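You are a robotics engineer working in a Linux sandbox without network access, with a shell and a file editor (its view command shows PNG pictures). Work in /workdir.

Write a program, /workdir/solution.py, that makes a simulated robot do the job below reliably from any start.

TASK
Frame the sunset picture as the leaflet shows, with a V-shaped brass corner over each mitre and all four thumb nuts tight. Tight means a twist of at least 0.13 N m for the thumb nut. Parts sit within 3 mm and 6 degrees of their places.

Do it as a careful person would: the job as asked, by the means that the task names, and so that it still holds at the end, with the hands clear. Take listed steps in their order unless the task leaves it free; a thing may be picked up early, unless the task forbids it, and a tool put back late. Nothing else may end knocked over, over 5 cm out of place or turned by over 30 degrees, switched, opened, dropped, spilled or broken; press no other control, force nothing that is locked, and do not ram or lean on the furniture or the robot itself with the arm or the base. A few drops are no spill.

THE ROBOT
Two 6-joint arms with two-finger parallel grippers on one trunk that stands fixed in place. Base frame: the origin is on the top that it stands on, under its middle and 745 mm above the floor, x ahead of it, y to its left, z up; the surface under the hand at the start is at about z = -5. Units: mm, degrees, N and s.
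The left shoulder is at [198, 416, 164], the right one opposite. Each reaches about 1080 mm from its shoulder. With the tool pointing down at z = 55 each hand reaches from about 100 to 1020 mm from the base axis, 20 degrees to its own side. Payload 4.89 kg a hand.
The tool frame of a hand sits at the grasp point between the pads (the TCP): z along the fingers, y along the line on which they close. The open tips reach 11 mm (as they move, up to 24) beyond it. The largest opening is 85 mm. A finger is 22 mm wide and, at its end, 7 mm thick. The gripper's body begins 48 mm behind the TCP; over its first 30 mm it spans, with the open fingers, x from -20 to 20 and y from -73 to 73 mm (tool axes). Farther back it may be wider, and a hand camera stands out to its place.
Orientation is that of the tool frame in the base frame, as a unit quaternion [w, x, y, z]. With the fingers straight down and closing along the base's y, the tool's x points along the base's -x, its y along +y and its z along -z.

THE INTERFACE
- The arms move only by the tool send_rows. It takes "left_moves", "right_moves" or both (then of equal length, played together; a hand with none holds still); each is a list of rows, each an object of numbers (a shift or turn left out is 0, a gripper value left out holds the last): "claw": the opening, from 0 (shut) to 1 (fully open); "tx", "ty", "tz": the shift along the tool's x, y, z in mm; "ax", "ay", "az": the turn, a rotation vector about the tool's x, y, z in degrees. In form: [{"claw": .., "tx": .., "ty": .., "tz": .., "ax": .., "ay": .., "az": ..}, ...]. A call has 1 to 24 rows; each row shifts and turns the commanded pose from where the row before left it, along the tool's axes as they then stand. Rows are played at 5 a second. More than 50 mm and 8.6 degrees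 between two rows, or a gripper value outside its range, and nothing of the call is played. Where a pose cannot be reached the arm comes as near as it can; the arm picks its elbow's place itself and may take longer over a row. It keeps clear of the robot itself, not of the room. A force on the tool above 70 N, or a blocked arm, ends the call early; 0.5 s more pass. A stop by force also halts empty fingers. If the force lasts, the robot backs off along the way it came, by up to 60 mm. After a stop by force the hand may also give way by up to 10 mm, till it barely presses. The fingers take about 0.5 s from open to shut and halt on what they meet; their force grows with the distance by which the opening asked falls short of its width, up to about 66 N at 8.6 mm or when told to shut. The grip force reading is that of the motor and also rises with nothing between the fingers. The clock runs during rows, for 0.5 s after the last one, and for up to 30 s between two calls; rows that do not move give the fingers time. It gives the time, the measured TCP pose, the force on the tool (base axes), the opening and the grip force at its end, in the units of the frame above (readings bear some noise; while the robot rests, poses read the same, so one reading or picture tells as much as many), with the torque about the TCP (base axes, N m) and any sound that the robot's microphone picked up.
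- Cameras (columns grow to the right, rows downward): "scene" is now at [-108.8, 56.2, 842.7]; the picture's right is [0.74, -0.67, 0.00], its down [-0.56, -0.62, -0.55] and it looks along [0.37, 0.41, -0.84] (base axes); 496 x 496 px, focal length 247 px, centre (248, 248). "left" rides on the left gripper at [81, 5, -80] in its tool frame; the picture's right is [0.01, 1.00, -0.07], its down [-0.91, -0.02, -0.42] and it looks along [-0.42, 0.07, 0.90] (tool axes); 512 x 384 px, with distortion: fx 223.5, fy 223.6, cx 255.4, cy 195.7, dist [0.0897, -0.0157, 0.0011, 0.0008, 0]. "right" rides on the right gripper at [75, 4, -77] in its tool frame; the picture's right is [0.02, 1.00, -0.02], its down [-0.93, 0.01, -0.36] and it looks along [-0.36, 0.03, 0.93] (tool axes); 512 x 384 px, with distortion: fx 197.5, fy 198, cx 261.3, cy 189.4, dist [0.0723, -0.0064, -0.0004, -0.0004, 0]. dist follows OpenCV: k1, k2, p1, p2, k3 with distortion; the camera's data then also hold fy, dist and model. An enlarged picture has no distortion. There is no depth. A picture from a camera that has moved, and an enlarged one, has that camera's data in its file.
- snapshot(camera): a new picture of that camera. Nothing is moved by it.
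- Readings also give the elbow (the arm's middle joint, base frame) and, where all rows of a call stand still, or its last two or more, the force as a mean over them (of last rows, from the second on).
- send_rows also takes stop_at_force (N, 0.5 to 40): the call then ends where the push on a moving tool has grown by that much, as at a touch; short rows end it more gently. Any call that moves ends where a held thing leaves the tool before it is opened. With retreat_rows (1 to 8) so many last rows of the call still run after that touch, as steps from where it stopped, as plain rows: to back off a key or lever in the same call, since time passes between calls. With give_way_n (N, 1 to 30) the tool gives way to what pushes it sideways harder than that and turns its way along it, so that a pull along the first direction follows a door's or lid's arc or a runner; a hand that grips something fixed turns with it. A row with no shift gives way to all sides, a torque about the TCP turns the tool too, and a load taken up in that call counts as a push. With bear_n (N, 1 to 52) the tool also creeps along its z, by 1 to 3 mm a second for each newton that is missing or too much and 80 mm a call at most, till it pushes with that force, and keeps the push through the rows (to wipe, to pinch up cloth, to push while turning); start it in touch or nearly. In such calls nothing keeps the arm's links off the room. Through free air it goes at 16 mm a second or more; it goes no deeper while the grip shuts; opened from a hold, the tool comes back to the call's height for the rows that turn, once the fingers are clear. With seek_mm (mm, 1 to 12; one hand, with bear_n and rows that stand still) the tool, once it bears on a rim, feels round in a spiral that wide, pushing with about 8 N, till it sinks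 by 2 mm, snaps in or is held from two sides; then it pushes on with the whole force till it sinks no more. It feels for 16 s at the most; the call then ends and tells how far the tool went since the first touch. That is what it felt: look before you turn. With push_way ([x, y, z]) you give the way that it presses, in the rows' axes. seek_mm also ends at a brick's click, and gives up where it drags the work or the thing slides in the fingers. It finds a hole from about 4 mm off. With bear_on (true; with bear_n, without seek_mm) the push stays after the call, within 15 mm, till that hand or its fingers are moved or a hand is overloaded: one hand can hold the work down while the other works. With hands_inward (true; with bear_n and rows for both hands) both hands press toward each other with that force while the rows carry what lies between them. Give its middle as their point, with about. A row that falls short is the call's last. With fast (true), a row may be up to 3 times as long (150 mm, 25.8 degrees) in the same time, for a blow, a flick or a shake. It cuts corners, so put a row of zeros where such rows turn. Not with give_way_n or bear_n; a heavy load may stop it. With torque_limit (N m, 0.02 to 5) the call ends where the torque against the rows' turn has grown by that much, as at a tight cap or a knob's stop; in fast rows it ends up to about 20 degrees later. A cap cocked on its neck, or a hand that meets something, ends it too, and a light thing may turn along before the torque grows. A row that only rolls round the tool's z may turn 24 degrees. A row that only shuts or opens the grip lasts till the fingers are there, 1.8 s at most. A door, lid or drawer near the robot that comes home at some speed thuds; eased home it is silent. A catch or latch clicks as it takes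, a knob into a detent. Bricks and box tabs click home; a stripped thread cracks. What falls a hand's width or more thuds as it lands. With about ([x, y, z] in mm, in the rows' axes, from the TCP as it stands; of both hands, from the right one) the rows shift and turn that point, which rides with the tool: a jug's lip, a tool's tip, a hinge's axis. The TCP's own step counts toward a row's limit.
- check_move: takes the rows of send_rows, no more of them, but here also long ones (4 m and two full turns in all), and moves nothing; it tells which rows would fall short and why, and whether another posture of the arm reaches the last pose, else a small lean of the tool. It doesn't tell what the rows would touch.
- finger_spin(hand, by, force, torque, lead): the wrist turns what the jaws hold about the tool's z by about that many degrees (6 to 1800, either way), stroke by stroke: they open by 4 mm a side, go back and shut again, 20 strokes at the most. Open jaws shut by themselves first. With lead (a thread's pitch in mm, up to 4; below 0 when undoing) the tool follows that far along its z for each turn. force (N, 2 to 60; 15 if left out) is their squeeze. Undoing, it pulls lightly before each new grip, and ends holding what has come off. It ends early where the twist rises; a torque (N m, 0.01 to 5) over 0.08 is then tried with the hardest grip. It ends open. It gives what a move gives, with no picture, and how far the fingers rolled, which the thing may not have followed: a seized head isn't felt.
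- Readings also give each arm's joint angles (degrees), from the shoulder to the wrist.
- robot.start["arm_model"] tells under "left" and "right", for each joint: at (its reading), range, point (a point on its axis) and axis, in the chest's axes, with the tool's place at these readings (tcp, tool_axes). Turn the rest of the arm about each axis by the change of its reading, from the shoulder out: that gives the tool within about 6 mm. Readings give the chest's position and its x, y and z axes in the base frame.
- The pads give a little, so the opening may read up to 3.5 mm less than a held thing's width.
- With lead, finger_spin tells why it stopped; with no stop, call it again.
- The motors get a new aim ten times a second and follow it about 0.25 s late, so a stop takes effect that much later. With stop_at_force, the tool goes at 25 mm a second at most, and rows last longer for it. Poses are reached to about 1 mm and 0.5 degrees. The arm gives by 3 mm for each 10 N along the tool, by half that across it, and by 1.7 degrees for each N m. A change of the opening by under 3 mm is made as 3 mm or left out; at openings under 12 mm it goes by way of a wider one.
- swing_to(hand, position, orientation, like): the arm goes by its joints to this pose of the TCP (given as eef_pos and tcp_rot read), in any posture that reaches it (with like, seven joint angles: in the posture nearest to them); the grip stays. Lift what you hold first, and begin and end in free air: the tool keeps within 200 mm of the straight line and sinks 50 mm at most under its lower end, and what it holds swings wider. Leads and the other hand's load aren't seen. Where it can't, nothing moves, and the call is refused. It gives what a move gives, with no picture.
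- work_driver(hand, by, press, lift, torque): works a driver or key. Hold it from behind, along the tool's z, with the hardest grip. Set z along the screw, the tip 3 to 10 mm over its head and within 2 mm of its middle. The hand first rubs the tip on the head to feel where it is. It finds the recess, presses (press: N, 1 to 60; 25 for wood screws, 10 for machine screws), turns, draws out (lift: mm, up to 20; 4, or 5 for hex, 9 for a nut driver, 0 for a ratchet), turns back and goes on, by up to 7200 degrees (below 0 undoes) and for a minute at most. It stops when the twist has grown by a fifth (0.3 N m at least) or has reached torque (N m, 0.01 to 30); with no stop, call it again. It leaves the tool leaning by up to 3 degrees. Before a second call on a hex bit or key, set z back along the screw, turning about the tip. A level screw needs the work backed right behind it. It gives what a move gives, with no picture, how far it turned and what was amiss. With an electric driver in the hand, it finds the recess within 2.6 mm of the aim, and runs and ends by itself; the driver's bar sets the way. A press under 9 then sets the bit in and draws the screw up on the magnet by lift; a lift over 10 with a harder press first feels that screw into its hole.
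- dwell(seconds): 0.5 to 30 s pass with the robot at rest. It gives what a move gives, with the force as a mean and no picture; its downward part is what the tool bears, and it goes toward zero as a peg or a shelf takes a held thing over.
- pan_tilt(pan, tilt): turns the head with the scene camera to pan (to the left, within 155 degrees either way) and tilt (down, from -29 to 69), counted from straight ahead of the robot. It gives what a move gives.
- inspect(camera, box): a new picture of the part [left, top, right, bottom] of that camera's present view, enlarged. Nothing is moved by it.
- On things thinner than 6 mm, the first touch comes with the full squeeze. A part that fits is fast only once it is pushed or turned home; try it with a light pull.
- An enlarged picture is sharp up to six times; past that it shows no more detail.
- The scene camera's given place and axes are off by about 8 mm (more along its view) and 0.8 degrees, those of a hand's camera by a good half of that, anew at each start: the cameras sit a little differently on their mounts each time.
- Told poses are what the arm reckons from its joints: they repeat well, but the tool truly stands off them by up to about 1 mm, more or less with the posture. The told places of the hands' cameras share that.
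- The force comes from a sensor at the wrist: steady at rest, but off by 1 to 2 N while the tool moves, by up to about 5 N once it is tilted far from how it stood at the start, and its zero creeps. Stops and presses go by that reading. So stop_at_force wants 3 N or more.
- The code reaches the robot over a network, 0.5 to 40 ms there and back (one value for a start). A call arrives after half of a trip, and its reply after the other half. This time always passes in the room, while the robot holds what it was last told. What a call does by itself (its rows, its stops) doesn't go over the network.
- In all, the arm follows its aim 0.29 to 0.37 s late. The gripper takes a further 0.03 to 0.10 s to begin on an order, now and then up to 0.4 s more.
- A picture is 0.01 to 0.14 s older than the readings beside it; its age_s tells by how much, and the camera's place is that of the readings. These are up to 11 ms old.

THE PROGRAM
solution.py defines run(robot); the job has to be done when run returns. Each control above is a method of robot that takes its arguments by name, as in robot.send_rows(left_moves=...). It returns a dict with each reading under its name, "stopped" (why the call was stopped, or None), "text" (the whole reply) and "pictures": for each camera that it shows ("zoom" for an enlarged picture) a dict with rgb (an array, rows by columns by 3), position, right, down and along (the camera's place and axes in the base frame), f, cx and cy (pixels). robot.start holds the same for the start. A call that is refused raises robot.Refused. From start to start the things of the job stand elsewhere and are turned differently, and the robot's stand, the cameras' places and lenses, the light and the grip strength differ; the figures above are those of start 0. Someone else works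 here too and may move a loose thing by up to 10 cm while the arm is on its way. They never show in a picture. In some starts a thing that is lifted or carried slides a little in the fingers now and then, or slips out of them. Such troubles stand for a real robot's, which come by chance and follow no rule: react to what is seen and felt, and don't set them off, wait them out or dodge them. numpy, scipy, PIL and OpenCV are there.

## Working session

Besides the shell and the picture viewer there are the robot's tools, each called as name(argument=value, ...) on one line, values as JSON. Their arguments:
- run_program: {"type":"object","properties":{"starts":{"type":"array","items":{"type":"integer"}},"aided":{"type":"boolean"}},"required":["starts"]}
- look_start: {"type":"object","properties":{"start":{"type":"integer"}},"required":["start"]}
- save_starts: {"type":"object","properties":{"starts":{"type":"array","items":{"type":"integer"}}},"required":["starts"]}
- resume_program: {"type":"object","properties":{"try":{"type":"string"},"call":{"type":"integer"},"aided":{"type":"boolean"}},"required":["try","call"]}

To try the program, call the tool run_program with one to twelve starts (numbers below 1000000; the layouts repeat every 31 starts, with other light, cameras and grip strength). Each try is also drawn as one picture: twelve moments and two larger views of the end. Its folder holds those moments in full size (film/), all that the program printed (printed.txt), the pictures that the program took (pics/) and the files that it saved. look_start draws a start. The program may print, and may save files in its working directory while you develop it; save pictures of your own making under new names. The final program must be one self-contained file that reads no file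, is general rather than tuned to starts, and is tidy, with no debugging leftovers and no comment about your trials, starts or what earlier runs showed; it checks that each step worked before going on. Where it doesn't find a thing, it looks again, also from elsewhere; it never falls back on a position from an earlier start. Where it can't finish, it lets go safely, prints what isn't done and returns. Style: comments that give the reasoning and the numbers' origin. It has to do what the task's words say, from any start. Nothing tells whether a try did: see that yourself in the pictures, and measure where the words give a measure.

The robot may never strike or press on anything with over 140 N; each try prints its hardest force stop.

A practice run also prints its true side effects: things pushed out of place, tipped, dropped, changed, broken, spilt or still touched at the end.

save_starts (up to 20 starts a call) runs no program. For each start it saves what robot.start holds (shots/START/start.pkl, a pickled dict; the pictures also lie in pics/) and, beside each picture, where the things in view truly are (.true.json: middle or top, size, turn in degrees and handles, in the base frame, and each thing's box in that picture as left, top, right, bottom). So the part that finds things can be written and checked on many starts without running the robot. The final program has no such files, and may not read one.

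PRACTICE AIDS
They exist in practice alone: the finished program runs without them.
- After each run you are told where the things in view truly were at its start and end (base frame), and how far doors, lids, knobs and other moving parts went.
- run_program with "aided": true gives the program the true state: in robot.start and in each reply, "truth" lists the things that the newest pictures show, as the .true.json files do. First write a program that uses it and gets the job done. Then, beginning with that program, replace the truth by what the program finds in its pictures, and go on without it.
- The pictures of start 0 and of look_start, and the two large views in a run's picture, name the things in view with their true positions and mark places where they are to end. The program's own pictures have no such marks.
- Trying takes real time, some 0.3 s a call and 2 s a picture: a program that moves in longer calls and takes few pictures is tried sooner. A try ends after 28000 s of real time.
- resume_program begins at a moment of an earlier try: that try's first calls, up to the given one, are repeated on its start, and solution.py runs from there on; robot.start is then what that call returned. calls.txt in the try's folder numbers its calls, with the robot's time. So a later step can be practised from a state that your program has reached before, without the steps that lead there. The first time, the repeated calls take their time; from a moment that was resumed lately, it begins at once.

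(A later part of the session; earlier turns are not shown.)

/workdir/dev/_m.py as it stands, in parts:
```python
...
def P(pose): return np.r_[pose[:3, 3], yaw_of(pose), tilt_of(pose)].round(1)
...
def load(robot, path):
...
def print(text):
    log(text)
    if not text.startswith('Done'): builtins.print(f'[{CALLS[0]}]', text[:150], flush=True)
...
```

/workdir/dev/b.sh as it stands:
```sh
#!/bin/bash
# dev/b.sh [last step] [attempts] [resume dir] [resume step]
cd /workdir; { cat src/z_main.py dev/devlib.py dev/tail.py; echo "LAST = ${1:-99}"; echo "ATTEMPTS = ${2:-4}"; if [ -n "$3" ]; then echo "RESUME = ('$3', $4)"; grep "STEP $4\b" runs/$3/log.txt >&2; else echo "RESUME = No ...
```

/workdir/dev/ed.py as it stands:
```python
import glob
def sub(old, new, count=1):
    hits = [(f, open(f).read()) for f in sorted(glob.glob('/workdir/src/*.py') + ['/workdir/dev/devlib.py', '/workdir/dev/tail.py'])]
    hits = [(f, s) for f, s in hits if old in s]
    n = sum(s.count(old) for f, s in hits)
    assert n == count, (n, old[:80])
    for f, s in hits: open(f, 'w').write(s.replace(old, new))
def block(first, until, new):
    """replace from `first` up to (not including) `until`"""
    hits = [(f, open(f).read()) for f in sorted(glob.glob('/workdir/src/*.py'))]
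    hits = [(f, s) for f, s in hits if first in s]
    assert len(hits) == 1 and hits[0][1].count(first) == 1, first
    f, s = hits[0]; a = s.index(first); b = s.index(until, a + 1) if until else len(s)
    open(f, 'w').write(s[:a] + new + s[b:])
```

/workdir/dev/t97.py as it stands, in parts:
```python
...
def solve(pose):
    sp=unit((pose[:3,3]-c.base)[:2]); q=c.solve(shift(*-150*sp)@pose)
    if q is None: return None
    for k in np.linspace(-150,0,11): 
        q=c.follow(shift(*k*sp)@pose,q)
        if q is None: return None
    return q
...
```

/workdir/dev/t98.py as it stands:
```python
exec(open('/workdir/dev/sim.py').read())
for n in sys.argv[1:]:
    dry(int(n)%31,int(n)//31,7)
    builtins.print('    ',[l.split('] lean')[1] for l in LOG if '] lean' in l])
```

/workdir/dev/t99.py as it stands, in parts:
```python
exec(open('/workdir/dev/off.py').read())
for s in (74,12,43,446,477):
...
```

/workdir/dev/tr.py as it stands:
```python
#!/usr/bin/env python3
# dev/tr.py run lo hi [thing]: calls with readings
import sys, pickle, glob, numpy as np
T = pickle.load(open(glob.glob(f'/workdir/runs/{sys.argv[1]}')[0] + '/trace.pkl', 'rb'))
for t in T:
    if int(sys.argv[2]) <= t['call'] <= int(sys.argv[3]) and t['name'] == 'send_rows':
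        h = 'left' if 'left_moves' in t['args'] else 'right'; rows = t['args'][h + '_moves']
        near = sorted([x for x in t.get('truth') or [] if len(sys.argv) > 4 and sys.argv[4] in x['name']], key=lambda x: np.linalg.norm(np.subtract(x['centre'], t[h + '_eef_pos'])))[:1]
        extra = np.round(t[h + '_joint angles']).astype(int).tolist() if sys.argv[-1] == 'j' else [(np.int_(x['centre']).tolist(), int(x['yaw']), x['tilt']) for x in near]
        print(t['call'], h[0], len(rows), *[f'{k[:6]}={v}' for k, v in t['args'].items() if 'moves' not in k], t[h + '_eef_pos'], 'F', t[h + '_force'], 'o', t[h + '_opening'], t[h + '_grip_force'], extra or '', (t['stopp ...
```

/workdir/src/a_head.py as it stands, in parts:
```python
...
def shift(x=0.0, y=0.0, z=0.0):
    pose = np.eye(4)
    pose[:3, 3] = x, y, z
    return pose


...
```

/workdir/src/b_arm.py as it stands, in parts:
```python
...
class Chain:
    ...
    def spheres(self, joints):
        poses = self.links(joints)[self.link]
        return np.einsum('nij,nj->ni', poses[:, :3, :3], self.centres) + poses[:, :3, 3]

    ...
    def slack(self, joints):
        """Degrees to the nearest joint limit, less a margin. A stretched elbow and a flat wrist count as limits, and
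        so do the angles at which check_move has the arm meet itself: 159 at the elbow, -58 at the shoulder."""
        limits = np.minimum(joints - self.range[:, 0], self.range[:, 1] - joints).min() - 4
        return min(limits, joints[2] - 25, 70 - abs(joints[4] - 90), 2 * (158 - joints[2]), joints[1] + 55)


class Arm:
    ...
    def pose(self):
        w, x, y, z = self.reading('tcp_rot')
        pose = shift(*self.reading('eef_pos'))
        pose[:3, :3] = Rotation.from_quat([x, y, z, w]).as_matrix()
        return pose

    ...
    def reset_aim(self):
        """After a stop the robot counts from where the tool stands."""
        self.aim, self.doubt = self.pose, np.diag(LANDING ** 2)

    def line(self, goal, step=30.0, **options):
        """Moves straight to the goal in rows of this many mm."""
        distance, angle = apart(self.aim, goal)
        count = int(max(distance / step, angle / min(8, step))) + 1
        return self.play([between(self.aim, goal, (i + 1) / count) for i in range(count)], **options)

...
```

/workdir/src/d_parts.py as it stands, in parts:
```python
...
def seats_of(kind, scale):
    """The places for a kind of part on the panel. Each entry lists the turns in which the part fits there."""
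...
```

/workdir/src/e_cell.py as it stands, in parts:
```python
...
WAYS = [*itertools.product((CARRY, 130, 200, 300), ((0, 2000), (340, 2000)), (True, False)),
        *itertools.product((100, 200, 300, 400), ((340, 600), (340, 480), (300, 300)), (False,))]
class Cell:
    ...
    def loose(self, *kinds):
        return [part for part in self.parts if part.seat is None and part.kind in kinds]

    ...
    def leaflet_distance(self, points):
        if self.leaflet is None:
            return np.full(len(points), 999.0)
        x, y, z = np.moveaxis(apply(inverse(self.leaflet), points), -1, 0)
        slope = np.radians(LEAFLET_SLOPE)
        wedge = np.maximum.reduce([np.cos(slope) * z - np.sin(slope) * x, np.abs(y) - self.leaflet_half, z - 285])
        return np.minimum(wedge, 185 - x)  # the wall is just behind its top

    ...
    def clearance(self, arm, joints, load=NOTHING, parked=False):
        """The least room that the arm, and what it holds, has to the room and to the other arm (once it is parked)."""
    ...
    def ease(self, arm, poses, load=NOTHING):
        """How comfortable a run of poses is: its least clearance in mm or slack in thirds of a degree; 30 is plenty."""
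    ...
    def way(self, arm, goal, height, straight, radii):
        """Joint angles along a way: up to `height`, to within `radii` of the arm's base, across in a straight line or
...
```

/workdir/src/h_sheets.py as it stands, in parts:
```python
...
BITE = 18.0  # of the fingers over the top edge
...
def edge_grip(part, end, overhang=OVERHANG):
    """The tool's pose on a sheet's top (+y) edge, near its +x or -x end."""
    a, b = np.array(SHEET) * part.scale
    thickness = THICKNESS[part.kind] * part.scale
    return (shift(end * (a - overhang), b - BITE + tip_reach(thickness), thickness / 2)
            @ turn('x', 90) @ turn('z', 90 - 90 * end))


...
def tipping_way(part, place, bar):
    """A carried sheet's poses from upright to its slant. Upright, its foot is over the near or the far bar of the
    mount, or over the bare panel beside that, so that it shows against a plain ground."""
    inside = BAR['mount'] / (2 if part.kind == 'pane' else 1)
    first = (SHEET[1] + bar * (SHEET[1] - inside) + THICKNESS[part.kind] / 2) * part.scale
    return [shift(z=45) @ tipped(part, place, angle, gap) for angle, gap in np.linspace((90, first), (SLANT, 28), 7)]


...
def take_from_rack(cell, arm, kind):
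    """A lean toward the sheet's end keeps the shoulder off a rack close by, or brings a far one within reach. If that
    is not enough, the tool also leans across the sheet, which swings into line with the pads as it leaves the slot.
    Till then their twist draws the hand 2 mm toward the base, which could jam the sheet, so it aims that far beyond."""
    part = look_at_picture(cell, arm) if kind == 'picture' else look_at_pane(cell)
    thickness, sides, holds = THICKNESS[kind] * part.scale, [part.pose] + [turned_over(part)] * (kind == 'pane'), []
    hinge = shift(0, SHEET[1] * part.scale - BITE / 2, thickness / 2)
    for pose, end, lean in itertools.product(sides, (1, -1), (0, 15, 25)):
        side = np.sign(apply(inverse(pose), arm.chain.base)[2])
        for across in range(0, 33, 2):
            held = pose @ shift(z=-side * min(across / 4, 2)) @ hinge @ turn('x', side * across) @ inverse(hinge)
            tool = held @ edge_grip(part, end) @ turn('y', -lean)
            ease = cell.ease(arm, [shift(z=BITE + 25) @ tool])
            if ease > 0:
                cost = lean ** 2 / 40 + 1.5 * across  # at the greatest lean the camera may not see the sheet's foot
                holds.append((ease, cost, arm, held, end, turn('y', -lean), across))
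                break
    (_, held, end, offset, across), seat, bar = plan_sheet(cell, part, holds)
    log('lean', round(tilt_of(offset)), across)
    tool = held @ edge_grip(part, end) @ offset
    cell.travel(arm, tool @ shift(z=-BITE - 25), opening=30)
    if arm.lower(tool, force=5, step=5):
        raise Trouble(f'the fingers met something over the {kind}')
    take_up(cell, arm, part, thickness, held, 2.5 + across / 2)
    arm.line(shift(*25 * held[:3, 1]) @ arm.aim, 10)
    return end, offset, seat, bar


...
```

```bash
cd /workdir && python3 dev/tr.py 064_start477 68 77 j | cut -c1-170; python3 - <<'EOF'
import pickle
T=pickle.load(open('/workdir/runs/064_start477/trace.pkl','rb'))
print([l for l in T[75]['text'].split('\n') if 'reach' in l])
EOF
cat > dev/t100.py <<'EOF'
exec(open('/workdir/dev/off.py').read())
cell=load(None,'runs/064_start338/state_2.pkl'); tr=pickle.load(open('runs/064_start338/trace.pkl','rb'))
arm=cell.left; part=cell.loose('picture')[0]; cell.parts.remove(part); 
cell.readings.update(tr[280]); arm.reset_aim(); arm.held,arm.hold=part,edge_grip(part,1)
for seat in seats_of('picture',cell.scale)[0]:
  goal=tipping_way(part,cell.panel.pose@seat,-1)[0]@shift(x=-35)@arm.hold
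  if np.linalg.norm(goal[:2,3]-(287,284))>15: continue
  builtins.print(P(arm.aim),P(goal),arm.joints,arm.chain.solve(goal))
  load_=arm.load
  def gaps(joints):
    return np.array([cell.clearance(arm, joints, load_), np.min(cell.leaflet_distance(arm.chain.spheres(joints)) - arm.chain.radii),arm.chain.slack(joints)])
  builtins.print(gaps(arm.joints),gaps(arm.chain.solve(goal)))
  for h,r,s in WAYS:
    path=cell.way(arm,goal,h,s,r)
    builtins.print(h,r,s,path and np.min([gaps(j) for j in path],0).round(),end='; ')
EOF
python3 dev/t100.py
```

```text
68 l 9 stop_a=5 [837.5, 944.2, 160.3] F [-0.1, -0.3, 0.6] o 29.7 0.1 [-46, 62, 0, 29, 104, 76, -84] 
69 l 1 [835.6, 941.9, 160.8] F [-0.7, -2.1, 2.5] o 5.1 80.2 [-46, 63, 0, 26, 100, 76, -83] 
70 l 13 stop_a=30 [835.5, 942.1, 160.9] F [11.0, 8.5, 1.1] o 5.1 80.9 [-46, 64, 0, 23, 98, 76, -83] row 5: the force on the tool changed by as mu
71 l 1 [835.4, 942.2, 160.9] F [11.9, 9.5, 1.6] o 5.1 79.9 [-46, 64, 0, 23, 97, 76, -83] 
72 l 5 [835.7, 942.2, 161.5] F [19.8, 18.3, -57.0] o 4.5 80.1 [-46, 66, 0, 17, 92, 76, -83] 
73 l 2 [836.4, 941.6, 162.6] F [22.3, 16.8, -54.6] o 4.5 79.6 [-46, 67, 0, 16, 92, 76, -83] 
74 l 4 stop_a=4.0 [836.5, 941.7, 163.0] F [17.1, 13.1, -2.6] o 3.9 79.0 [-46, 69, 0, 12, 89, 76, -83] row 3: the force on the tool changed by as mu
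75 l 1 [836.3, 942.0, 163.0] F [0.0, -0.1, 0.4] o 14.1 0.1 [-46, 69, 0, 12, 89, 76, -83] 
76 l 5 [834.5, 939.5, 206.0] F [0.4, 0.3, -0.1] o 14.1 0.0 [-46, 71, 0, 1, 82, 76, -83] 
77 l 2 [834.5, 939.4, 206.0] F [0.1, -0.1, -0.2] o 14.1 0.0 [-46, 71, 0, 1, 82, 76, -83] 
['left hand out of reach, approached as far as the arm can: row 5 (row 5: joint 3 at its end (1 is at the shoulder); short by 10.0 mm and 0.0 degrees)']
[322.3 281.1 138.3 -12.3  62.2] [277.2 286.1 206.8 168.6   0. ] [-41.9 -14.5 142.7  74.   53.3  99.2] [ -0.06 -39.97 135.99  96.02  90.01 -11.44]
[-11.83 214.87  17.3 ] [ 60.39 353.52  15.03]
68.0 (0, 2000) True [-36. 215.  15.]; 68.0 (0, 2000) False [-36. 215.  15.]; 68.0 (340, 2000) True [-36. 197.  15.]; 68.0 (340, 2000) False [-36. 199.  15.]; 130 (0, 2000) True [-49. 215.  15.]; 130 (0, 2000) False [-49. 215.  15.]; 130 (340, 2000) True [-49. 215.  15.]; 130 (340, 2000) False [-49. 215.  15.]; 200 (0, 2000) True [-48. 215.  15.]; 200 (0, 2000) False [-48. 215.  15.]; 200 (340, 2000) True [-48. 215.  15.]; 200 (340, 2000) False [-48. 215.  15.]; 300 (0, 2000) True [-44. 215.  15.]; 300 (0, 2000) False [-44. 215.  15.]; 300 (340, 2000) True [-44. 215.  15.]; 300 (340, 2000) False [-44. 215.  15.]; 100 (340, 600) False [-49. 215.  15.]; 100 (340, 480) False [-49. 215.  15.]; 100 (300, 300) False [-49. 215.  15.]; 200 (340, 600) False [-48. 215.  15.]; 200 (340, 480) False [-48. 215.  15.]; 200 (300, 300) False [-48. 215.  15.]; 300 (340, 600) False [-44. 215.  15.]; 300 (340, 480) False [-44. 215.  15.]; 300 (300, 300) False [-44. 215.  15.]; 400 (340, 600) False [-45. 215.  15.]; 400 (340, 480) False [-45. 215.  15.]; 400 (300, 300) False [-45. 215.  15.]; 
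```

```bash
cd /workdir && python3 - <<'EOF'
exec(open('/workdir/dev/ed.py').read())
sub('''            ease = cell.ease(arm, [shift(z=BITE + 25) @ tool])
            if ease > 0:
''','''            ease = cell.ease(arm, [tool @ shift(z=-BITE - 25)])
            if ease > 0 and arm.chain.solve(shift(z=20) @ tool) is not None:
''')
sub('''    arm.line(shift(*25 * held[:3, 1]) @ arm.aim, 10)
''','''    if across:  # any higher, the arm would be stretched out
        arm.line(arm.aim @ shift(z=-30), 10)
''')
EOF
python3 dev/t98.py 12 74 2>&1 | cut -c1-200; dev/b.sh 99 5; python3 -c "import solution"
```

```text
12 6s 171 leaflet=104@0.5 sheet=191@4 arm=166@end ll ['-10', '-25']    
     [' 15 14', ' 15 24']
12 5s 56 leaflet=104@0.5 sheet=159@2 arm=185@0.14  ['-25']   ['2l', '2l'] ['2: the left arm finds no clear way to [499. 617. 213.].', '2: the picture is not where it seemed to be.', 'FAILED']
     [' 15 24']
2980 solution.py
```

run_program(starts=[446,477,12,43,74,105], aided=true)

```text
start 446: the program ran to its end; ended at 1445 s after 926 calls; force stops 0; side effects: none; picture: runs/065_start446/film.png
truly, at the start (base frame, mm): frame back panel middle [546.0, 645.0, 18.0], turned -48.0 degrees; sunset picture middle [877.0, 918.0, 77.0], turned -38.0 degrees; black spacer middle [630.0, 898.0, 7.0], turned -121.0 degrees; cream window mount middle [772.0, 769.0, 5.0], turned -130.0 degrees; clear pane middle [893.0, 965.0, 77.0], turned -38.0 degrees; long frame rail middle [510.0, 469.0, 5.0], turned -48.0 degrees; short frame rail middle [475.0, 426.0, 5.0], turned -43.0 degrees; long frame rail middle [428.0, 389.0, 5.0], turned -39.0 degrees; short frame rail middle [408.0, 339.0, 5.0], turned -38.0 degrees; brass corner middle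 [368.0, 289.0, 7.0], turned -127.0 degrees; brass corner middle [422.0, 246.0, 7.0], turned 60.0 degrees; brass corner middle [474.0, 194.0, 7.0], turned -132.0 degrees; brass corner middle [529.0, 136.0, 7.0], turned -140.0 degrees; thumb nut middle [605.0, 450.0, 0.0], turned 9.0 degrees; thumb nut middle [609.0, 322.0, 0.0], turned -27.0 degrees; thumb nut middle [745.0, 518.0, 0.0], turned 60.0 degrees
truly, at the end (base frame, mm): frame back panel middle [549.0, 650.0, 18.0], turned -48.0 degrees; sunset picture middle [549.0, 650.0, 9.0], turned 133.0 degrees; cream window mount middle [549.0, 651.0, 17.0], turned -48.0 degrees; clear pane middle [549.0, 650.0, 20.0], turned 132.0 degrees; long frame rail middle [611.0, 707.0, 19.0], turned 132.0 degrees; short frame rail middle [475.0, 731.0, 19.0], turned -137.0 degrees; long frame rail middle [486.0, 593.0, 19.0], turned -47.0 degrees; short frame rail middle [623.0, 569.0, 19.0], turned 42.0 degrees; brass corner middle [535.0, 758.0, 32.0], turned -138.0 degrees; brass corner middle [442.0, 673.0, 32.0], turned -48.0 degrees; brass corner middle [562.0, 543.0, 32.0], turned 42.0 degrees; brass corner middle [655.0, 627.0, 32.0], turned 133.0 degrees; thumb nut middle [680.0, 626.0, 41.0], turned 107.0 degrees; thumb nut middle [536.0, 783.0, 41.0], turned 65.0 degrees; thumb nut middle [561.0, 517.0, 41.0], turned 140.0 degrees; thumb nut middle [417.0, 674.0, 41.0], turned -65.0 degrees
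[352] Trouble with a short rail: the left arm: stopped in row 10 (left hand): the held thing left the tool; the commanded pose is now the measured one.
end step 19 sim 1445 real 2270 cpu 118

start 477: the program ran to its end; ended at 357 s after 136 calls; force stops 0; side effects: none; picture: runs/065_start477/film.png
truly, at the start (base frame, mm): frame back panel middle [546.0, 645.0, 18.0], turned -48.0 degrees; sunset picture middle [877.0, 918.0, 77.0], turned -38.0 degrees; black spacer middle [630.0, 898.0, 7.0], turned -121.0 degrees; cream window mount middle [772.0, 769.0, 5.0], turned -130.0 degrees; clear pane middle [893.0, 965.0, 77.0], turned -38.0 degrees; long frame rail middle [510.0, 469.0, 5.0], turned -48.0 degrees; short frame rail middle [475.0, 426.0, 5.0], turned -43.0 degrees; long frame rail middle [428.0, 389.0, 5.0], turned -39.0 degrees; short frame rail middle [408.0, 339.0, 5.0], turned -38.0 degrees; brass corner middle [368.0, 289.0, 7.0], turned -127.0 degrees; brass corner middle [422.0, 246.0, 7.0], turned 60.0 degrees; brass corner middle [474.0, 194.0, 7.0], turned -132.0 degrees; brass corner middle [529.0, 136.0, 7.0], turned -140.0 degrees; thumb nut middle [605.0, 450.0, 0.0], turned 9.0 degrees; thumb nut middle [609.0, 322.0, 0.0], turned -27.0 degrees; thumb nut middle [745.0, 518.0, 0.0], turned 60.0 degrees
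truly, at the end (base frame, mm): frame back panel middle [546.0, 645.0, 18.0], turned -48.0 degrees; sunset picture middle [843.0, 878.0, 18.0], turned -42.0 degrees; black spacer middle [625.0, 893.0, 7.0], turned -123.0 degrees; cream window mount middle [758.0, 759.0, 6.0], turned -134.0 degrees; long frame rail middle [510.0, 469.0, 5.0], turned -48.0 degrees; short frame rail middle [475.0, 426.0, 5.0], turned -43.0 degrees; long frame rail middle [428.0, 389.0, 5.0], turned -39.0 degrees; short frame rail middle [408.0, 339.0, 5.0], turned -38.0 degrees; brass corner middle [368.0, 289.0, 7.0], turned -127.0 degrees; brass corner middle [422.0, 246.0, 7.0], turned 60.0 degrees; brass corner middle [474.0, 194.0, 7.0], turned -132.0 degrees; brass corner middle [529.0, 136.0, 7.0], turned -140.0 degrees; thumb nut middle [605.0, 450.0, 0.0], turned 9.0 degrees; thumb nut middle [745.0, 518.0, 0.0], turned 60.0 degrees; thumb nut middle [617.0, 243.0, 0.0], turned -168.0 degrees
[65] Trouble with the picture: the left arm finds no clear way to [591. 674. 213.].
[78] Trouble with the picture: the picture is not where it seemed to be.
[93] Trouble with the picture: there is no room for a finger under the picture.
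[112] Trouble with the picture: there is no room for a finger under the picture.
[129] Trouble with the picture: there is no room for a finger under the picture.
[132] NOT DONE from step 2
end step 2 sim 357 real 531 cpu 157

start 12: the program ran to its end; ended at 1366 s after 873 calls; force stops 0; side effects: none; picture: runs/065_start12/film.png
truly, at the start (base frame, mm): frame back panel middle [546.0, 645.0, 18.0], turned -48.0 degrees; sunset picture middle [877.0, 918.0, 77.0], turned -38.0 degrees; black spacer middle [630.0, 898.0, 7.0], turned -121.0 degrees; cream window mount middle [772.0, 769.0, 5.0], turned -130.0 degrees; clear pane middle [893.0, 965.0, 77.0], turned -38.0 degrees; long frame rail middle [510.0, 469.0, 5.0], turned -48.0 degrees; short frame rail middle [475.0, 426.0, 5.0], turned -43.0 degrees; long frame rail middle [428.0, 389.0, 5.0], turned -39.0 degrees; short frame rail middle [408.0, 339.0, 5.0], turned -38.0 degrees; brass corner middle [368.0, 289.0, 7.0], turned -127.0 degrees; brass corner middle [422.0, 246.0, 7.0], turned 60.0 degrees; brass corner middle [474.0, 194.0, 7.0], turned -132.0 degrees; brass corner middle [529.0, 136.0, 7.0], turned -140.0 degrees; thumb nut middle [605.0, 450.0, 0.0], turned 9.0 degrees; thumb nut middle [609.0, 322.0, 0.0], turned -27.0 degrees; thumb nut middle [745.0, 518.0, 0.0], turned 60.0 degrees
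truly, at the end (base frame, mm): frame back panel middle [546.0, 643.0, 18.0], turned -48.0 degrees; sunset picture middle [547.0, 643.0, 9.0], turned 132.0 degrees; cream window mount middle [546.0, 643.0, 17.0], turned -48.0 degrees; clear pane middle [546.0, 643.0, 20.0], turned 132.0 degrees; long frame rail middle [609.0, 699.0, 19.0], turned 132.0 degrees; short frame rail middle [473.0, 724.0, 19.0], turned -138.0 degrees; long frame rail middle [484.0, 586.0, 19.0], turned -48.0 degrees; short frame rail middle [620.0, 561.0, 19.0], turned 42.0 degrees; brass corner middle [533.0, 750.0, 32.0], turned -137.0 degrees; brass corner middle [653.0, 619.0, 32.0], turned 132.0 degrees; brass corner middle [440.0, 666.0, 32.0], turned -47.0 degrees; brass corner middle [560.0, 535.0, 32.0], turned 42.0 degrees; thumb nut middle [678.0, 618.0, 41.0], turned 85.0 degrees; thumb nut middle [534.0, 776.0, 41.0], turned 61.0 degrees; thumb nut middle [558.0, 510.0, 41.0], turned 147.0 degrees; thumb nut middle [415.0, 667.0, 41.0], turned -67.0 degrees
end step 19 sim 1366 real 2267 cpu 92

start 43: the program ran to its end; ended at 1712 s after 983 calls; force stops 0; side effects: none; picture: runs/065_start43/film.png
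truly, at the start (base frame, mm): frame back panel middle [546.0, 645.0, 18.0], turned -48.0 degrees; sunset picture middle [877.0, 918.0, 77.0], turned -38.0 degrees; black spacer middle [630.0, 898.0, 7.0], turned -121.0 degrees; cream window mount middle [772.0, 769.0, 5.0], turned -130.0 degrees; clear pane middle [893.0, 965.0, 77.0], turned -38.0 degrees; long frame rail middle [510.0, 469.0, 5.0], turned -48.0 degrees; short frame rail middle [475.0, 426.0, 5.0], turned -43.0 degrees; long frame rail middle [428.0, 389.0, 5.0], turned -39.0 degrees; short frame rail middle [408.0, 339.0, 5.0], turned -38.0 degrees; brass corner middle [368.0, 289.0, 7.0], turned -127.0 degrees; brass corner middle [422.0, 246.0, 7.0], turned 60.0 degrees; brass corner middle [474.0, 194.0, 7.0], turned -132.0 degrees; brass corner middle [529.0, 136.0, 7.0], turned -140.0 degrees; thumb nut middle [605.0, 450.0, 0.0], turned 9.0 degrees; thumb nut middle [609.0, 322.0, 0.0], turned -27.0 degrees; thumb nut middle [745.0, 518.0, 0.0], turned 60.0 degrees
truly, at the end (base frame, mm): frame back panel middle [552.0, 651.0, 18.0], turned -47.0 degrees; sunset picture middle [552.0, 651.0, 9.0], turned 134.0 degrees; cream window mount middle [552.0, 652.0, 17.0], turned -47.0 degrees; clear pane middle [552.0, 652.0, 20.0], turned 133.0 degrees; long frame rail middle [613.0, 709.0, 19.0], turned 133.0 degrees; short frame rail middle [477.0, 731.0, 19.0], turned -137.0 degrees; long frame rail middle [491.0, 594.0, 19.0], turned -47.0 degrees; short frame rail middle [627.0, 571.0, 19.0], turned 43.0 degrees; brass corner middle [446.0, 673.0, 32.0], turned -47.0 degrees; brass corner middle [658.0, 630.0, 32.0], turned 133.0 degrees; brass corner middle [537.0, 759.0, 32.0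], turned -136.0 degrees; brass corner middle [567.0, 544.0, 32.0], turned 43.0 degrees; thumb nut middle [684.0, 629.0, 41.0], turned 98.0 degrees; thumb nut middle [420.0, 674.0, 41.0], turned 68.0 degrees; thumb nut middle [538.0, 784.0, 41.0], turned 140.0 degrees; thumb nut middle [566.0, 518.0, 41.0], turned -64.0 degrees
[69] Trouble with the picture: the left arm finds no clear way to [592. 673. 213.].
[70] There is no way back, so the part is set down here.
[79] Trouble with the picture: the picture is not where it seemed to be.
[146] Trouble with the picture: the left arm: stopped in row 4 (left hand): the held thing left the tool; the commanded pose is now the measured one.
[275] Trouble with the pane: the pane is stuck.
[276] There is no way back, so the part is set down here.
[370] Trouble with a long rail: the long rail has moved.
[377] Trouble with a long rail: the long rail is not where it seemed to be.
end step 19 sim 1712 real 2604 cpu 261

start 74: the program ran to its end; ended at 1804 s after 1035 calls; force stops 1, the hardest at 78 N; side effects: none; picture: runs/065_start74/film.png
truly, at the start (base frame, mm): frame back panel middle [546.0, 645.0, 18.0], turned -48.0 degrees; sunset picture middle [877.0, 918.0, 77.0], turned -38.0 degrees; black spacer middle [630.0, 898.0, 7.0], turned -121.0 degrees; cream window mount middle [772.0, 769.0, 5.0], turned -130.0 degrees; long frame rail middle [510.0, 469.0, 5.0], turned -48.0 degrees; short frame rail middle [475.0, 426.0, 5.0], turned -43.0 degrees; long frame rail middle [428.0, 389.0, 5.0], turned -39.0 degrees; short frame rail middle [408.0, 339.0, 5.0], turned -38.0 degrees; brass corner middle [368.0, 289.0, 7.0], turned -127.0 degrees; brass corner middle [422.0, 246.0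, 7.0], turned 60.0 degrees; brass corner middle [474.0, 194.0, 7.0], turned -132.0 degrees; brass corner middle [529.0, 136.0, 7.0], turned -140.0 degrees; thumb nut middle [605.0, 450.0, 0.0], turned 9.0 degrees; thumb nut middle [609.0, 322.0, 0.0], turned -27.0 degrees; thumb nut middle [745.0, 518.0, 0.0], turned 60.0 degrees; thumb nut middle [617.0, 243.0, 0.0], turned -168.0 degrees
truly, at the end (base frame, mm): frame back panel middle [545.0, 643.0, 18.0], turned -48.0 degrees; sunset picture middle [546.0, 643.0, 9.0], turned -48.0 degrees; cream window mount middle [545.0, 643.0, 17.0], turned -48.0 degrees; clear pane middle [545.0, 643.0, 20.0], turned 132.0 degrees; long frame rail middle [607.0, 700.0, 19.0], turned 132.0 degrees; short frame rail middle [619.0, 562.0, 19.0], turned 42.0 degrees; long frame rail middle [483.0, 586.0, 19.0], turned -48.0 degrees; short frame rail middle [471.0, 725.0, 19.0], turned -138.0 degrees; brass corner middle [532.0, 751.0, 32.0], turned -138.0 degrees; brass corner middle [651.0, 620.0, 32.0], turned 132.0 degrees; brass corner middle [439.0, 667.0, 32.0], turned -48.0 degrees; brass corner middle [558.0, 536.0, 32.0], turned 42.0 degrees; thumb nut middle [533.0, 776.0, 41.0], turned 97.0 degrees; thumb nut middle [677.0, 618.0, 41.0], turned 74.0 degrees; thumb nut middle [557.0, 510.0, 41.0], turned 141.0 degrees; thumb nut middle [414.0, 668.0, 41.0], turned -64.0 degrees
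[69] Trouble with the picture: the fingers met something over the picture.
[79] Trouble with the picture: the left arm: stopped in row 5 (left hand): the force on the tool passed its limit at 78 N (the readings are from after the 
[80] There is no way back, so the part is set down here.
[83] Trouble letting go: the left arm: a pose is out of reach.
[86] Trouble letting go: the left arm: a pose is out of reach.
[109] Trouble with the picture: the picture is stuck.
[110] There is no way back, so the part is set down here.
[135] Trouble with the picture: the picture is stuck.
[136] There is no way back, so the part is set down here.
[421] Trouble with a short rail: the left arm: stopped in row 10 (left hand): the held thing left the tool; the commanded pose is now the measured one.
[628] Trouble with a brass corner: the left arm: stopped in row 5 (left hand): the held thing left the tool; the commanded pose is now the measured one.
end step 19 sim 1804 real 2548 cpu 235

start 105: the program ran to its end; ended at 1622 s after 987 calls; force stops 0; side effects: none; picture: runs/065_start105/film.png
truly, at the start (base frame, mm): frame back panel middle [546.0, 645.0, 18.0], turned -48.0 degrees; sunset picture middle [877.0, 918.0, 77.0], turned -38.0 degrees; black spacer middle [630.0, 898.0, 7.0], turned -121.0 degrees; cream window mount middle [772.0, 769.0, 5.0], turned -130.0 degrees; long frame rail middle [510.0, 469.0, 5.0], turned -48.0 degrees; short frame rail middle [475.0, 426.0, 5.0], turned -43.0 degrees; long frame rail middle [428.0, 389.0, 5.0], turned -39.0 degrees; short frame rail middle [408.0, 339.0, 5.0], turned -38.0 degrees; brass corner middle [368.0, 289.0, 7.0], turned -127.0 degrees; brass corner middle [422.0, 246.0, 7.0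], turned 60.0 degrees; brass corner middle [474.0, 194.0, 7.0], turned -132.0 degrees; brass corner middle [529.0, 136.0, 7.0], turned -140.0 degrees; thumb nut middle [605.0, 450.0, 0.0], turned 9.0 degrees; thumb nut middle [609.0, 322.0, 0.0], turned -27.0 degrees; thumb nut middle [745.0, 518.0, 0.0], turned 60.0 degrees; thumb nut middle [617.0, 243.0, 0.0], turned -168.0 degrees
truly, at the end (base frame, mm): frame back panel middle [546.0, 644.0, 18.0], turned -47.0 degrees; sunset picture middle [546.0, 644.0, 9.0], turned -47.0 degrees; cream window mount middle [546.0, 645.0, 17.0], turned -47.0 degrees; clear pane middle [545.0, 644.0, 20.0], turned 133.0 degrees; long frame rail middle [608.0, 701.0, 19.0], turned 133.0 degrees; short frame rail middle [472.0, 725.0, 19.0], turned -137.0 degrees; long frame rail middle [484.0, 587.0, 19.0], turned -48.0 degrees; short frame rail middle [620.0, 564.0, 19.0], turned 42.0 degrees; brass corner middle [652.0, 622.0, 32.0], turned 133.0 degrees; brass corner middle [440.0, 668.0, 32.0], turned -48.0 degrees; brass corner middle [533.0, 752.0, 32.0], turned -137.0 degrees; brass corner middle [560.0, 537.0, 32.0], turned 43.0 degrees; thumb nut middle [533.0, 777.0, 41.0], turned 100.0 degrees; thumb nut middle [414.0, 668.0, 41.0], turned 145.0 degrees; thumb nut middle [559.0, 511.0, 41.0], turned -59.0 degrees
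[68] Trouble with the picture: the left arm: stopped in row 5 (left hand): the held thing left the tool; the commanded pose is now the measured one.
[82] Trouble with the picture: the picture is stuck.
[83] There is no way back, so the part is set down here.
[111] Trouble with the picture: the picture is stuck.
[112] There is no way back, so the part is set down here.
[139] Trouble with the picture: the picture is stuck.
[140] There is no way back, so the part is set down here.
[267] Trouble with the pane: the fingers missed the pane.
[410] Trouble with a short rail: the short rail has moved.
end step 19 sim 1622 real 2448 cpu 203
```

```bash
cd /workdir; python3 - <<'EOF'
import pickle,glob,numpy as np
n=np.array([.616,.788])
for f in sorted(glob.glob('/workdir/runs/06[35]*/trace.pkl')):
    T=pickle.load(open(f,'rb'))
    for i,t in enumerate(T):
        a=t['args']
        if t['name']=='send_rows' and a.get('stop_at_force')==5 and t['left_eef_pos'][1]>900 and t['left_eef_pos'][2]>140 and not t['stopped']:
            g,r=T[i+1],T[i+2]; p=np.array(t['left_eef_pos']); pane=p[1]>965
            c=np.array((893,965) if pane else (877,918))
            th=[x for x in r['truth'] if ('pane' if pane else 'picture') in x['name'] and 'panel' not in x['name']]
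            w,x,y,z=t['left_tcp_rot']; az=np.array([2*(x*z+w*y),2*(y*z-w*x),1-2*(x*x+y*y)])
            print(f[14:26],i+1,'pane' if pane else 'pict','off %.1f'%((p+15*az)[:2]@n-c@n),'grip f %.1f'%((np.subtract(g['left_force'],t['left_force'])[:2])@n),g['left_opening'],g['left_grip_force'],'rise',r['left_eef_pos'][2],r['left_force'],r['left_opening'],[(np.int_(x['centre'][2]).tolist(),x['tilt']) for x in th])
EOF
python3 dev/tr.py 065_start477 63 68 j | cut -c1-150
```

```text
063_start12/ 65 pict off -0.9 grip f -4.9 7.1 59.7 rise 200.6 [-1.0, -0.4, -0.9] 0.0 [(18, 5)]
063_start12/ 241 pane off 0.5 grip f -4.3 11.2 60.0 rise 199.5 [-0.4, -0.9, -2.6] 3.2 [(123, 118)]
063_start43/ 67 pict off -0.7 grip f -6.8 6.7 89.2 rise 199.7 [-0.5, -0.5, -1.4] 3.3 [(119, 107)]
063_start43/ 185 pict off -20.7 grip f 0.0 0.0 68.1 rise 160.1 [0.3, -0.3, -0.7] 0.0 [(9, 0)]
063_start43/ 196 pane off -1.4 grip f -6.0 10.4 90.7 rise 197.7 [1.0, -0.6, -4.4] 3.3 [(122, 118)]
063_start446 68 pict off -1.2 grip f -3.7 7.3 48.8 rise 199.5 [-0.5, 0.1, 0.2] 3.1 [(119, 107)]
063_start446 180 pane off -3.0 grip f -3.7 9.5 49.7 rise 199.6 [-0.2, 0.2, 1.0] 0.0 [(77, 91)]
063_start446 204 pane off -1.1 grip f -2.7 10.9 49.7 rise 197.6 [0.1, -0.5, -2.0] 3.1 [(121, 117)]
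063_start477 67 pict off -0.1 grip f -6.7 6.9 81.9 rise 200.5 [-0.2, 0.0, -0.4] 3.3 [(119, 106)]
063_start477 194 pane off 0.1 grip f -7.1 10.8 84.0 rise 198.6 [-0.9, 0.8, -1.5] 3.3 [(124, 118)]
063_start74/ 67 pict off 0.1 grip f -6.8 6.8 77.1 rise 199.9 [-0.9, -0.3, -1.6] 3.2 [(117, 106)]
065_start105 66 pict off 2.9 grip f -8.8 6.0 90.1 rise 200.3 [1.0, 0.0, -1.2] 0.0 [(77, 90)]
065_start105 80 pict off 1.5 grip f -9.0 5.5 89.1 rise 167.0 [19.2, -7.5, -47.2] 5.2 [(80, 92)]
065_start105 109 pict off -1.7 grip f 6.3 5.2 89.9 rise 160.7 [12.3, 11.5, -56.0] 4.8 [(77, 92)]
065_start105 137 pict off 0.3 grip f 1.8 6.5 90.2 rise 161.0 [13.1, 6.6, -53.2] 5.5 [(77, 92)]
065_start105 165 pict off 3.4 grip f -7.7 7.2 91.2 rise 198.4 [-1.2, -1.3, -1.3] 3.1 [(116, 107)]
065_start105 266 pict off -59.0 grip f 0.1 0.0 65.5 rise 161.0 [0.7, -0.5, 0.2] 0.0 [(9, 0)]
065_start105 277 pane off 3.4 grip f -8.0 9.2 91.8 rise 196.9 [0.4, 1.2, -3.1] 3.1 [(117, 113)]
065_start12/ 65 pict off 1.6 grip f -4.3 6.5 59.1 rise 199.8 [-1.2, -0.6, -2.1] 3.2 [(119, 104)]
065_start12/ 169 pane off 1.0 grip f -3.8 9.2 59.3 rise 200.6 [-0.7, -0.7, -2.5] 3.2 [(121, 112)]
065_start43/ 66 pict off 1.6 grip f -6.7 6.3 88.6 rise 199.8 [0.3, -0.5, -2.3] 3.3 [(118, 104)]
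065_start43/ 273 pane off -2.9 grip f -3.0 8.5 90.8 rise 164.3 [24.6, 1.1, -52.1] 8.1 [(79, 92)]
065_start43/ 299 pane off 1.7 grip f -5.4 9.2 90.6 rise 197.8 [0.7, -0.3, -4.8] 3.3 [(117, 114)]
065_start446 67 pict off 0.3 grip f -3.3 6.7 48.5 rise 199.6 [-0.4, -0.4, 0.3] 3.1 [(118, 105)]
065_start446 218 pane off 0.2 grip f -3.3 9.2 49.4 rise 197.7 [-0.2, 0.1, -2.4] 3.1 [(118, 111)]
065_start477 62 pict off 1.4 grip f -7.3 6.0 81.1 rise 199.8 [0.1, -0.1, -1.0] 3.3 [(117, 105)]
065_start74/ 77 pict off -0.1 grip f -7.3 6.0 75.9 rise 168.3 [10.2, 3.9, -22.2] 4.8 [(81, 92)]
065_start74/ 107 pict off -1.7 grip f -2.1 6.8 76.9 rise 161.1 [7.0, 1.5, -58.5] 6.0 [(77, 92)]
065_start74/ 133 pict off -2.1 grip f 2.5 5.6 75.3 rise 161.0 [8.6, 7.9, -56.2] 4.8 [(77, 92)]
065_start74/ 162 pict off 0.4 grip f -6.8 6.8 76.8 rise 199.5 [-2.3, -1.7, -0.9] 3.2 [(116, 107)]
065_start74/ 282 pane off 0.1 grip f -5.8 8.8 77.6 rise 199.2 [-0.8, 0.0, -1.8] 3.2 [(120, 113)]
63 l 1 [836.5, 942.3, 161.1] F [-4.8, -5.7, 3.0] o 6.0 81.1 [-46, 61, 0, 30, 104, 76, -83] 
64 l 5 [839.1, 945.0, 199.8] F [0.1, -0.1, -1.0] o 3.3 79.1 [-46, 60, 0, 26, 102, 77, -84] 
65 l 3 [828.5, 944.1, 228.3] F [0.1, 0.0, -0.5] o 3.3 78.8 [-46, 58, 0, 26, 99, 76, -84] 
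66 l 2 [828.6, 944.2, 228.2] F [0.0, -0.1, -0.8] o 3.3 78.9 [-46, 58, 0, 26, 99, 76, -84] 
67 l 4 [839.1, 944.9, 202.8] F [-0.3, 0.4, -0.3] o 3.3 78.5 [-46, 60, 0, 26, 101, 77, -84] 
68 l 19 stop_a=4.0 [839.0, 944.6, 179.7] F [-0.2, 0.0, 0.8] o 3.3 79.6 [-46, 60, 0, 30, 105, 77, -84] row 11: the force on the tool changed by as m
```

```bash
cd /workdir && wc -l src/*.py && grep -n "def " src/h_sheets.py
```

```text
   107 src/a_head.py
   257 src/b_arm.py
   215 src/c_camera.py
   134 src/d_parts.py
   329 src/e_cell.py
   351 src/f_find.py
   175 src/g_survey.py
   431 src/h_sheets.py
   375 src/i_flat.py
   146 src/j_nuts.py
   240 src/k_fallen.py
    81 src/l_sheetfall.py
    38 src/z_main.py
  2879 total
8:def nearest_spoke(cell, points):
14:def drawn_back(tool, height):
19:def take_up(cell, arm, part, width, pose, spare=2.5):
21:    def holds():
44:def ease_home(arm, height, force):
53:def note_seated(cell, part, seat):
58:def fingertips(cell, places, yaws=(0, 90, 180, 270)):
76:def feel(cell, place):
89:def feels_wrong(cell, place):
94:def lies_flat(cell, part, places):
101:def let_go(cell, arm):
138:def edge_grip(part, end, overhang=OVERHANG):
146:def turned_over(part):
150:def tipped(part, place, angle, gap):
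156:def shows_print(cell, picture, part):
163:def look_at_picture(cell, arm):
195:def look_at_pane(cell):
215:def tipping_way(part, place, bar):
223:def plan_sheet(cell, part, holds):
243:def take_from_rack(cell, arm, kind):
272:def foot_depth(part):
277:def foot_corner(picture, tool, part):
294:def finger_under(part, place, tool, opening, angle, gap, bite):
303:def let_down(cell, arm, seat):
329:def show_foot(cell, arm, end, offset, seat, bar):
342:def stand_on_panel(cell, arm, seat, bar):
353:def square_up(cell, arm, end, offset, seat, bar, nearer):
376:def set_sheet_in(cell, arm, end, offset, seat, bar):
395:def nudge_in(cell, part, length):
415:def lay_sheet(cell, kind):
```

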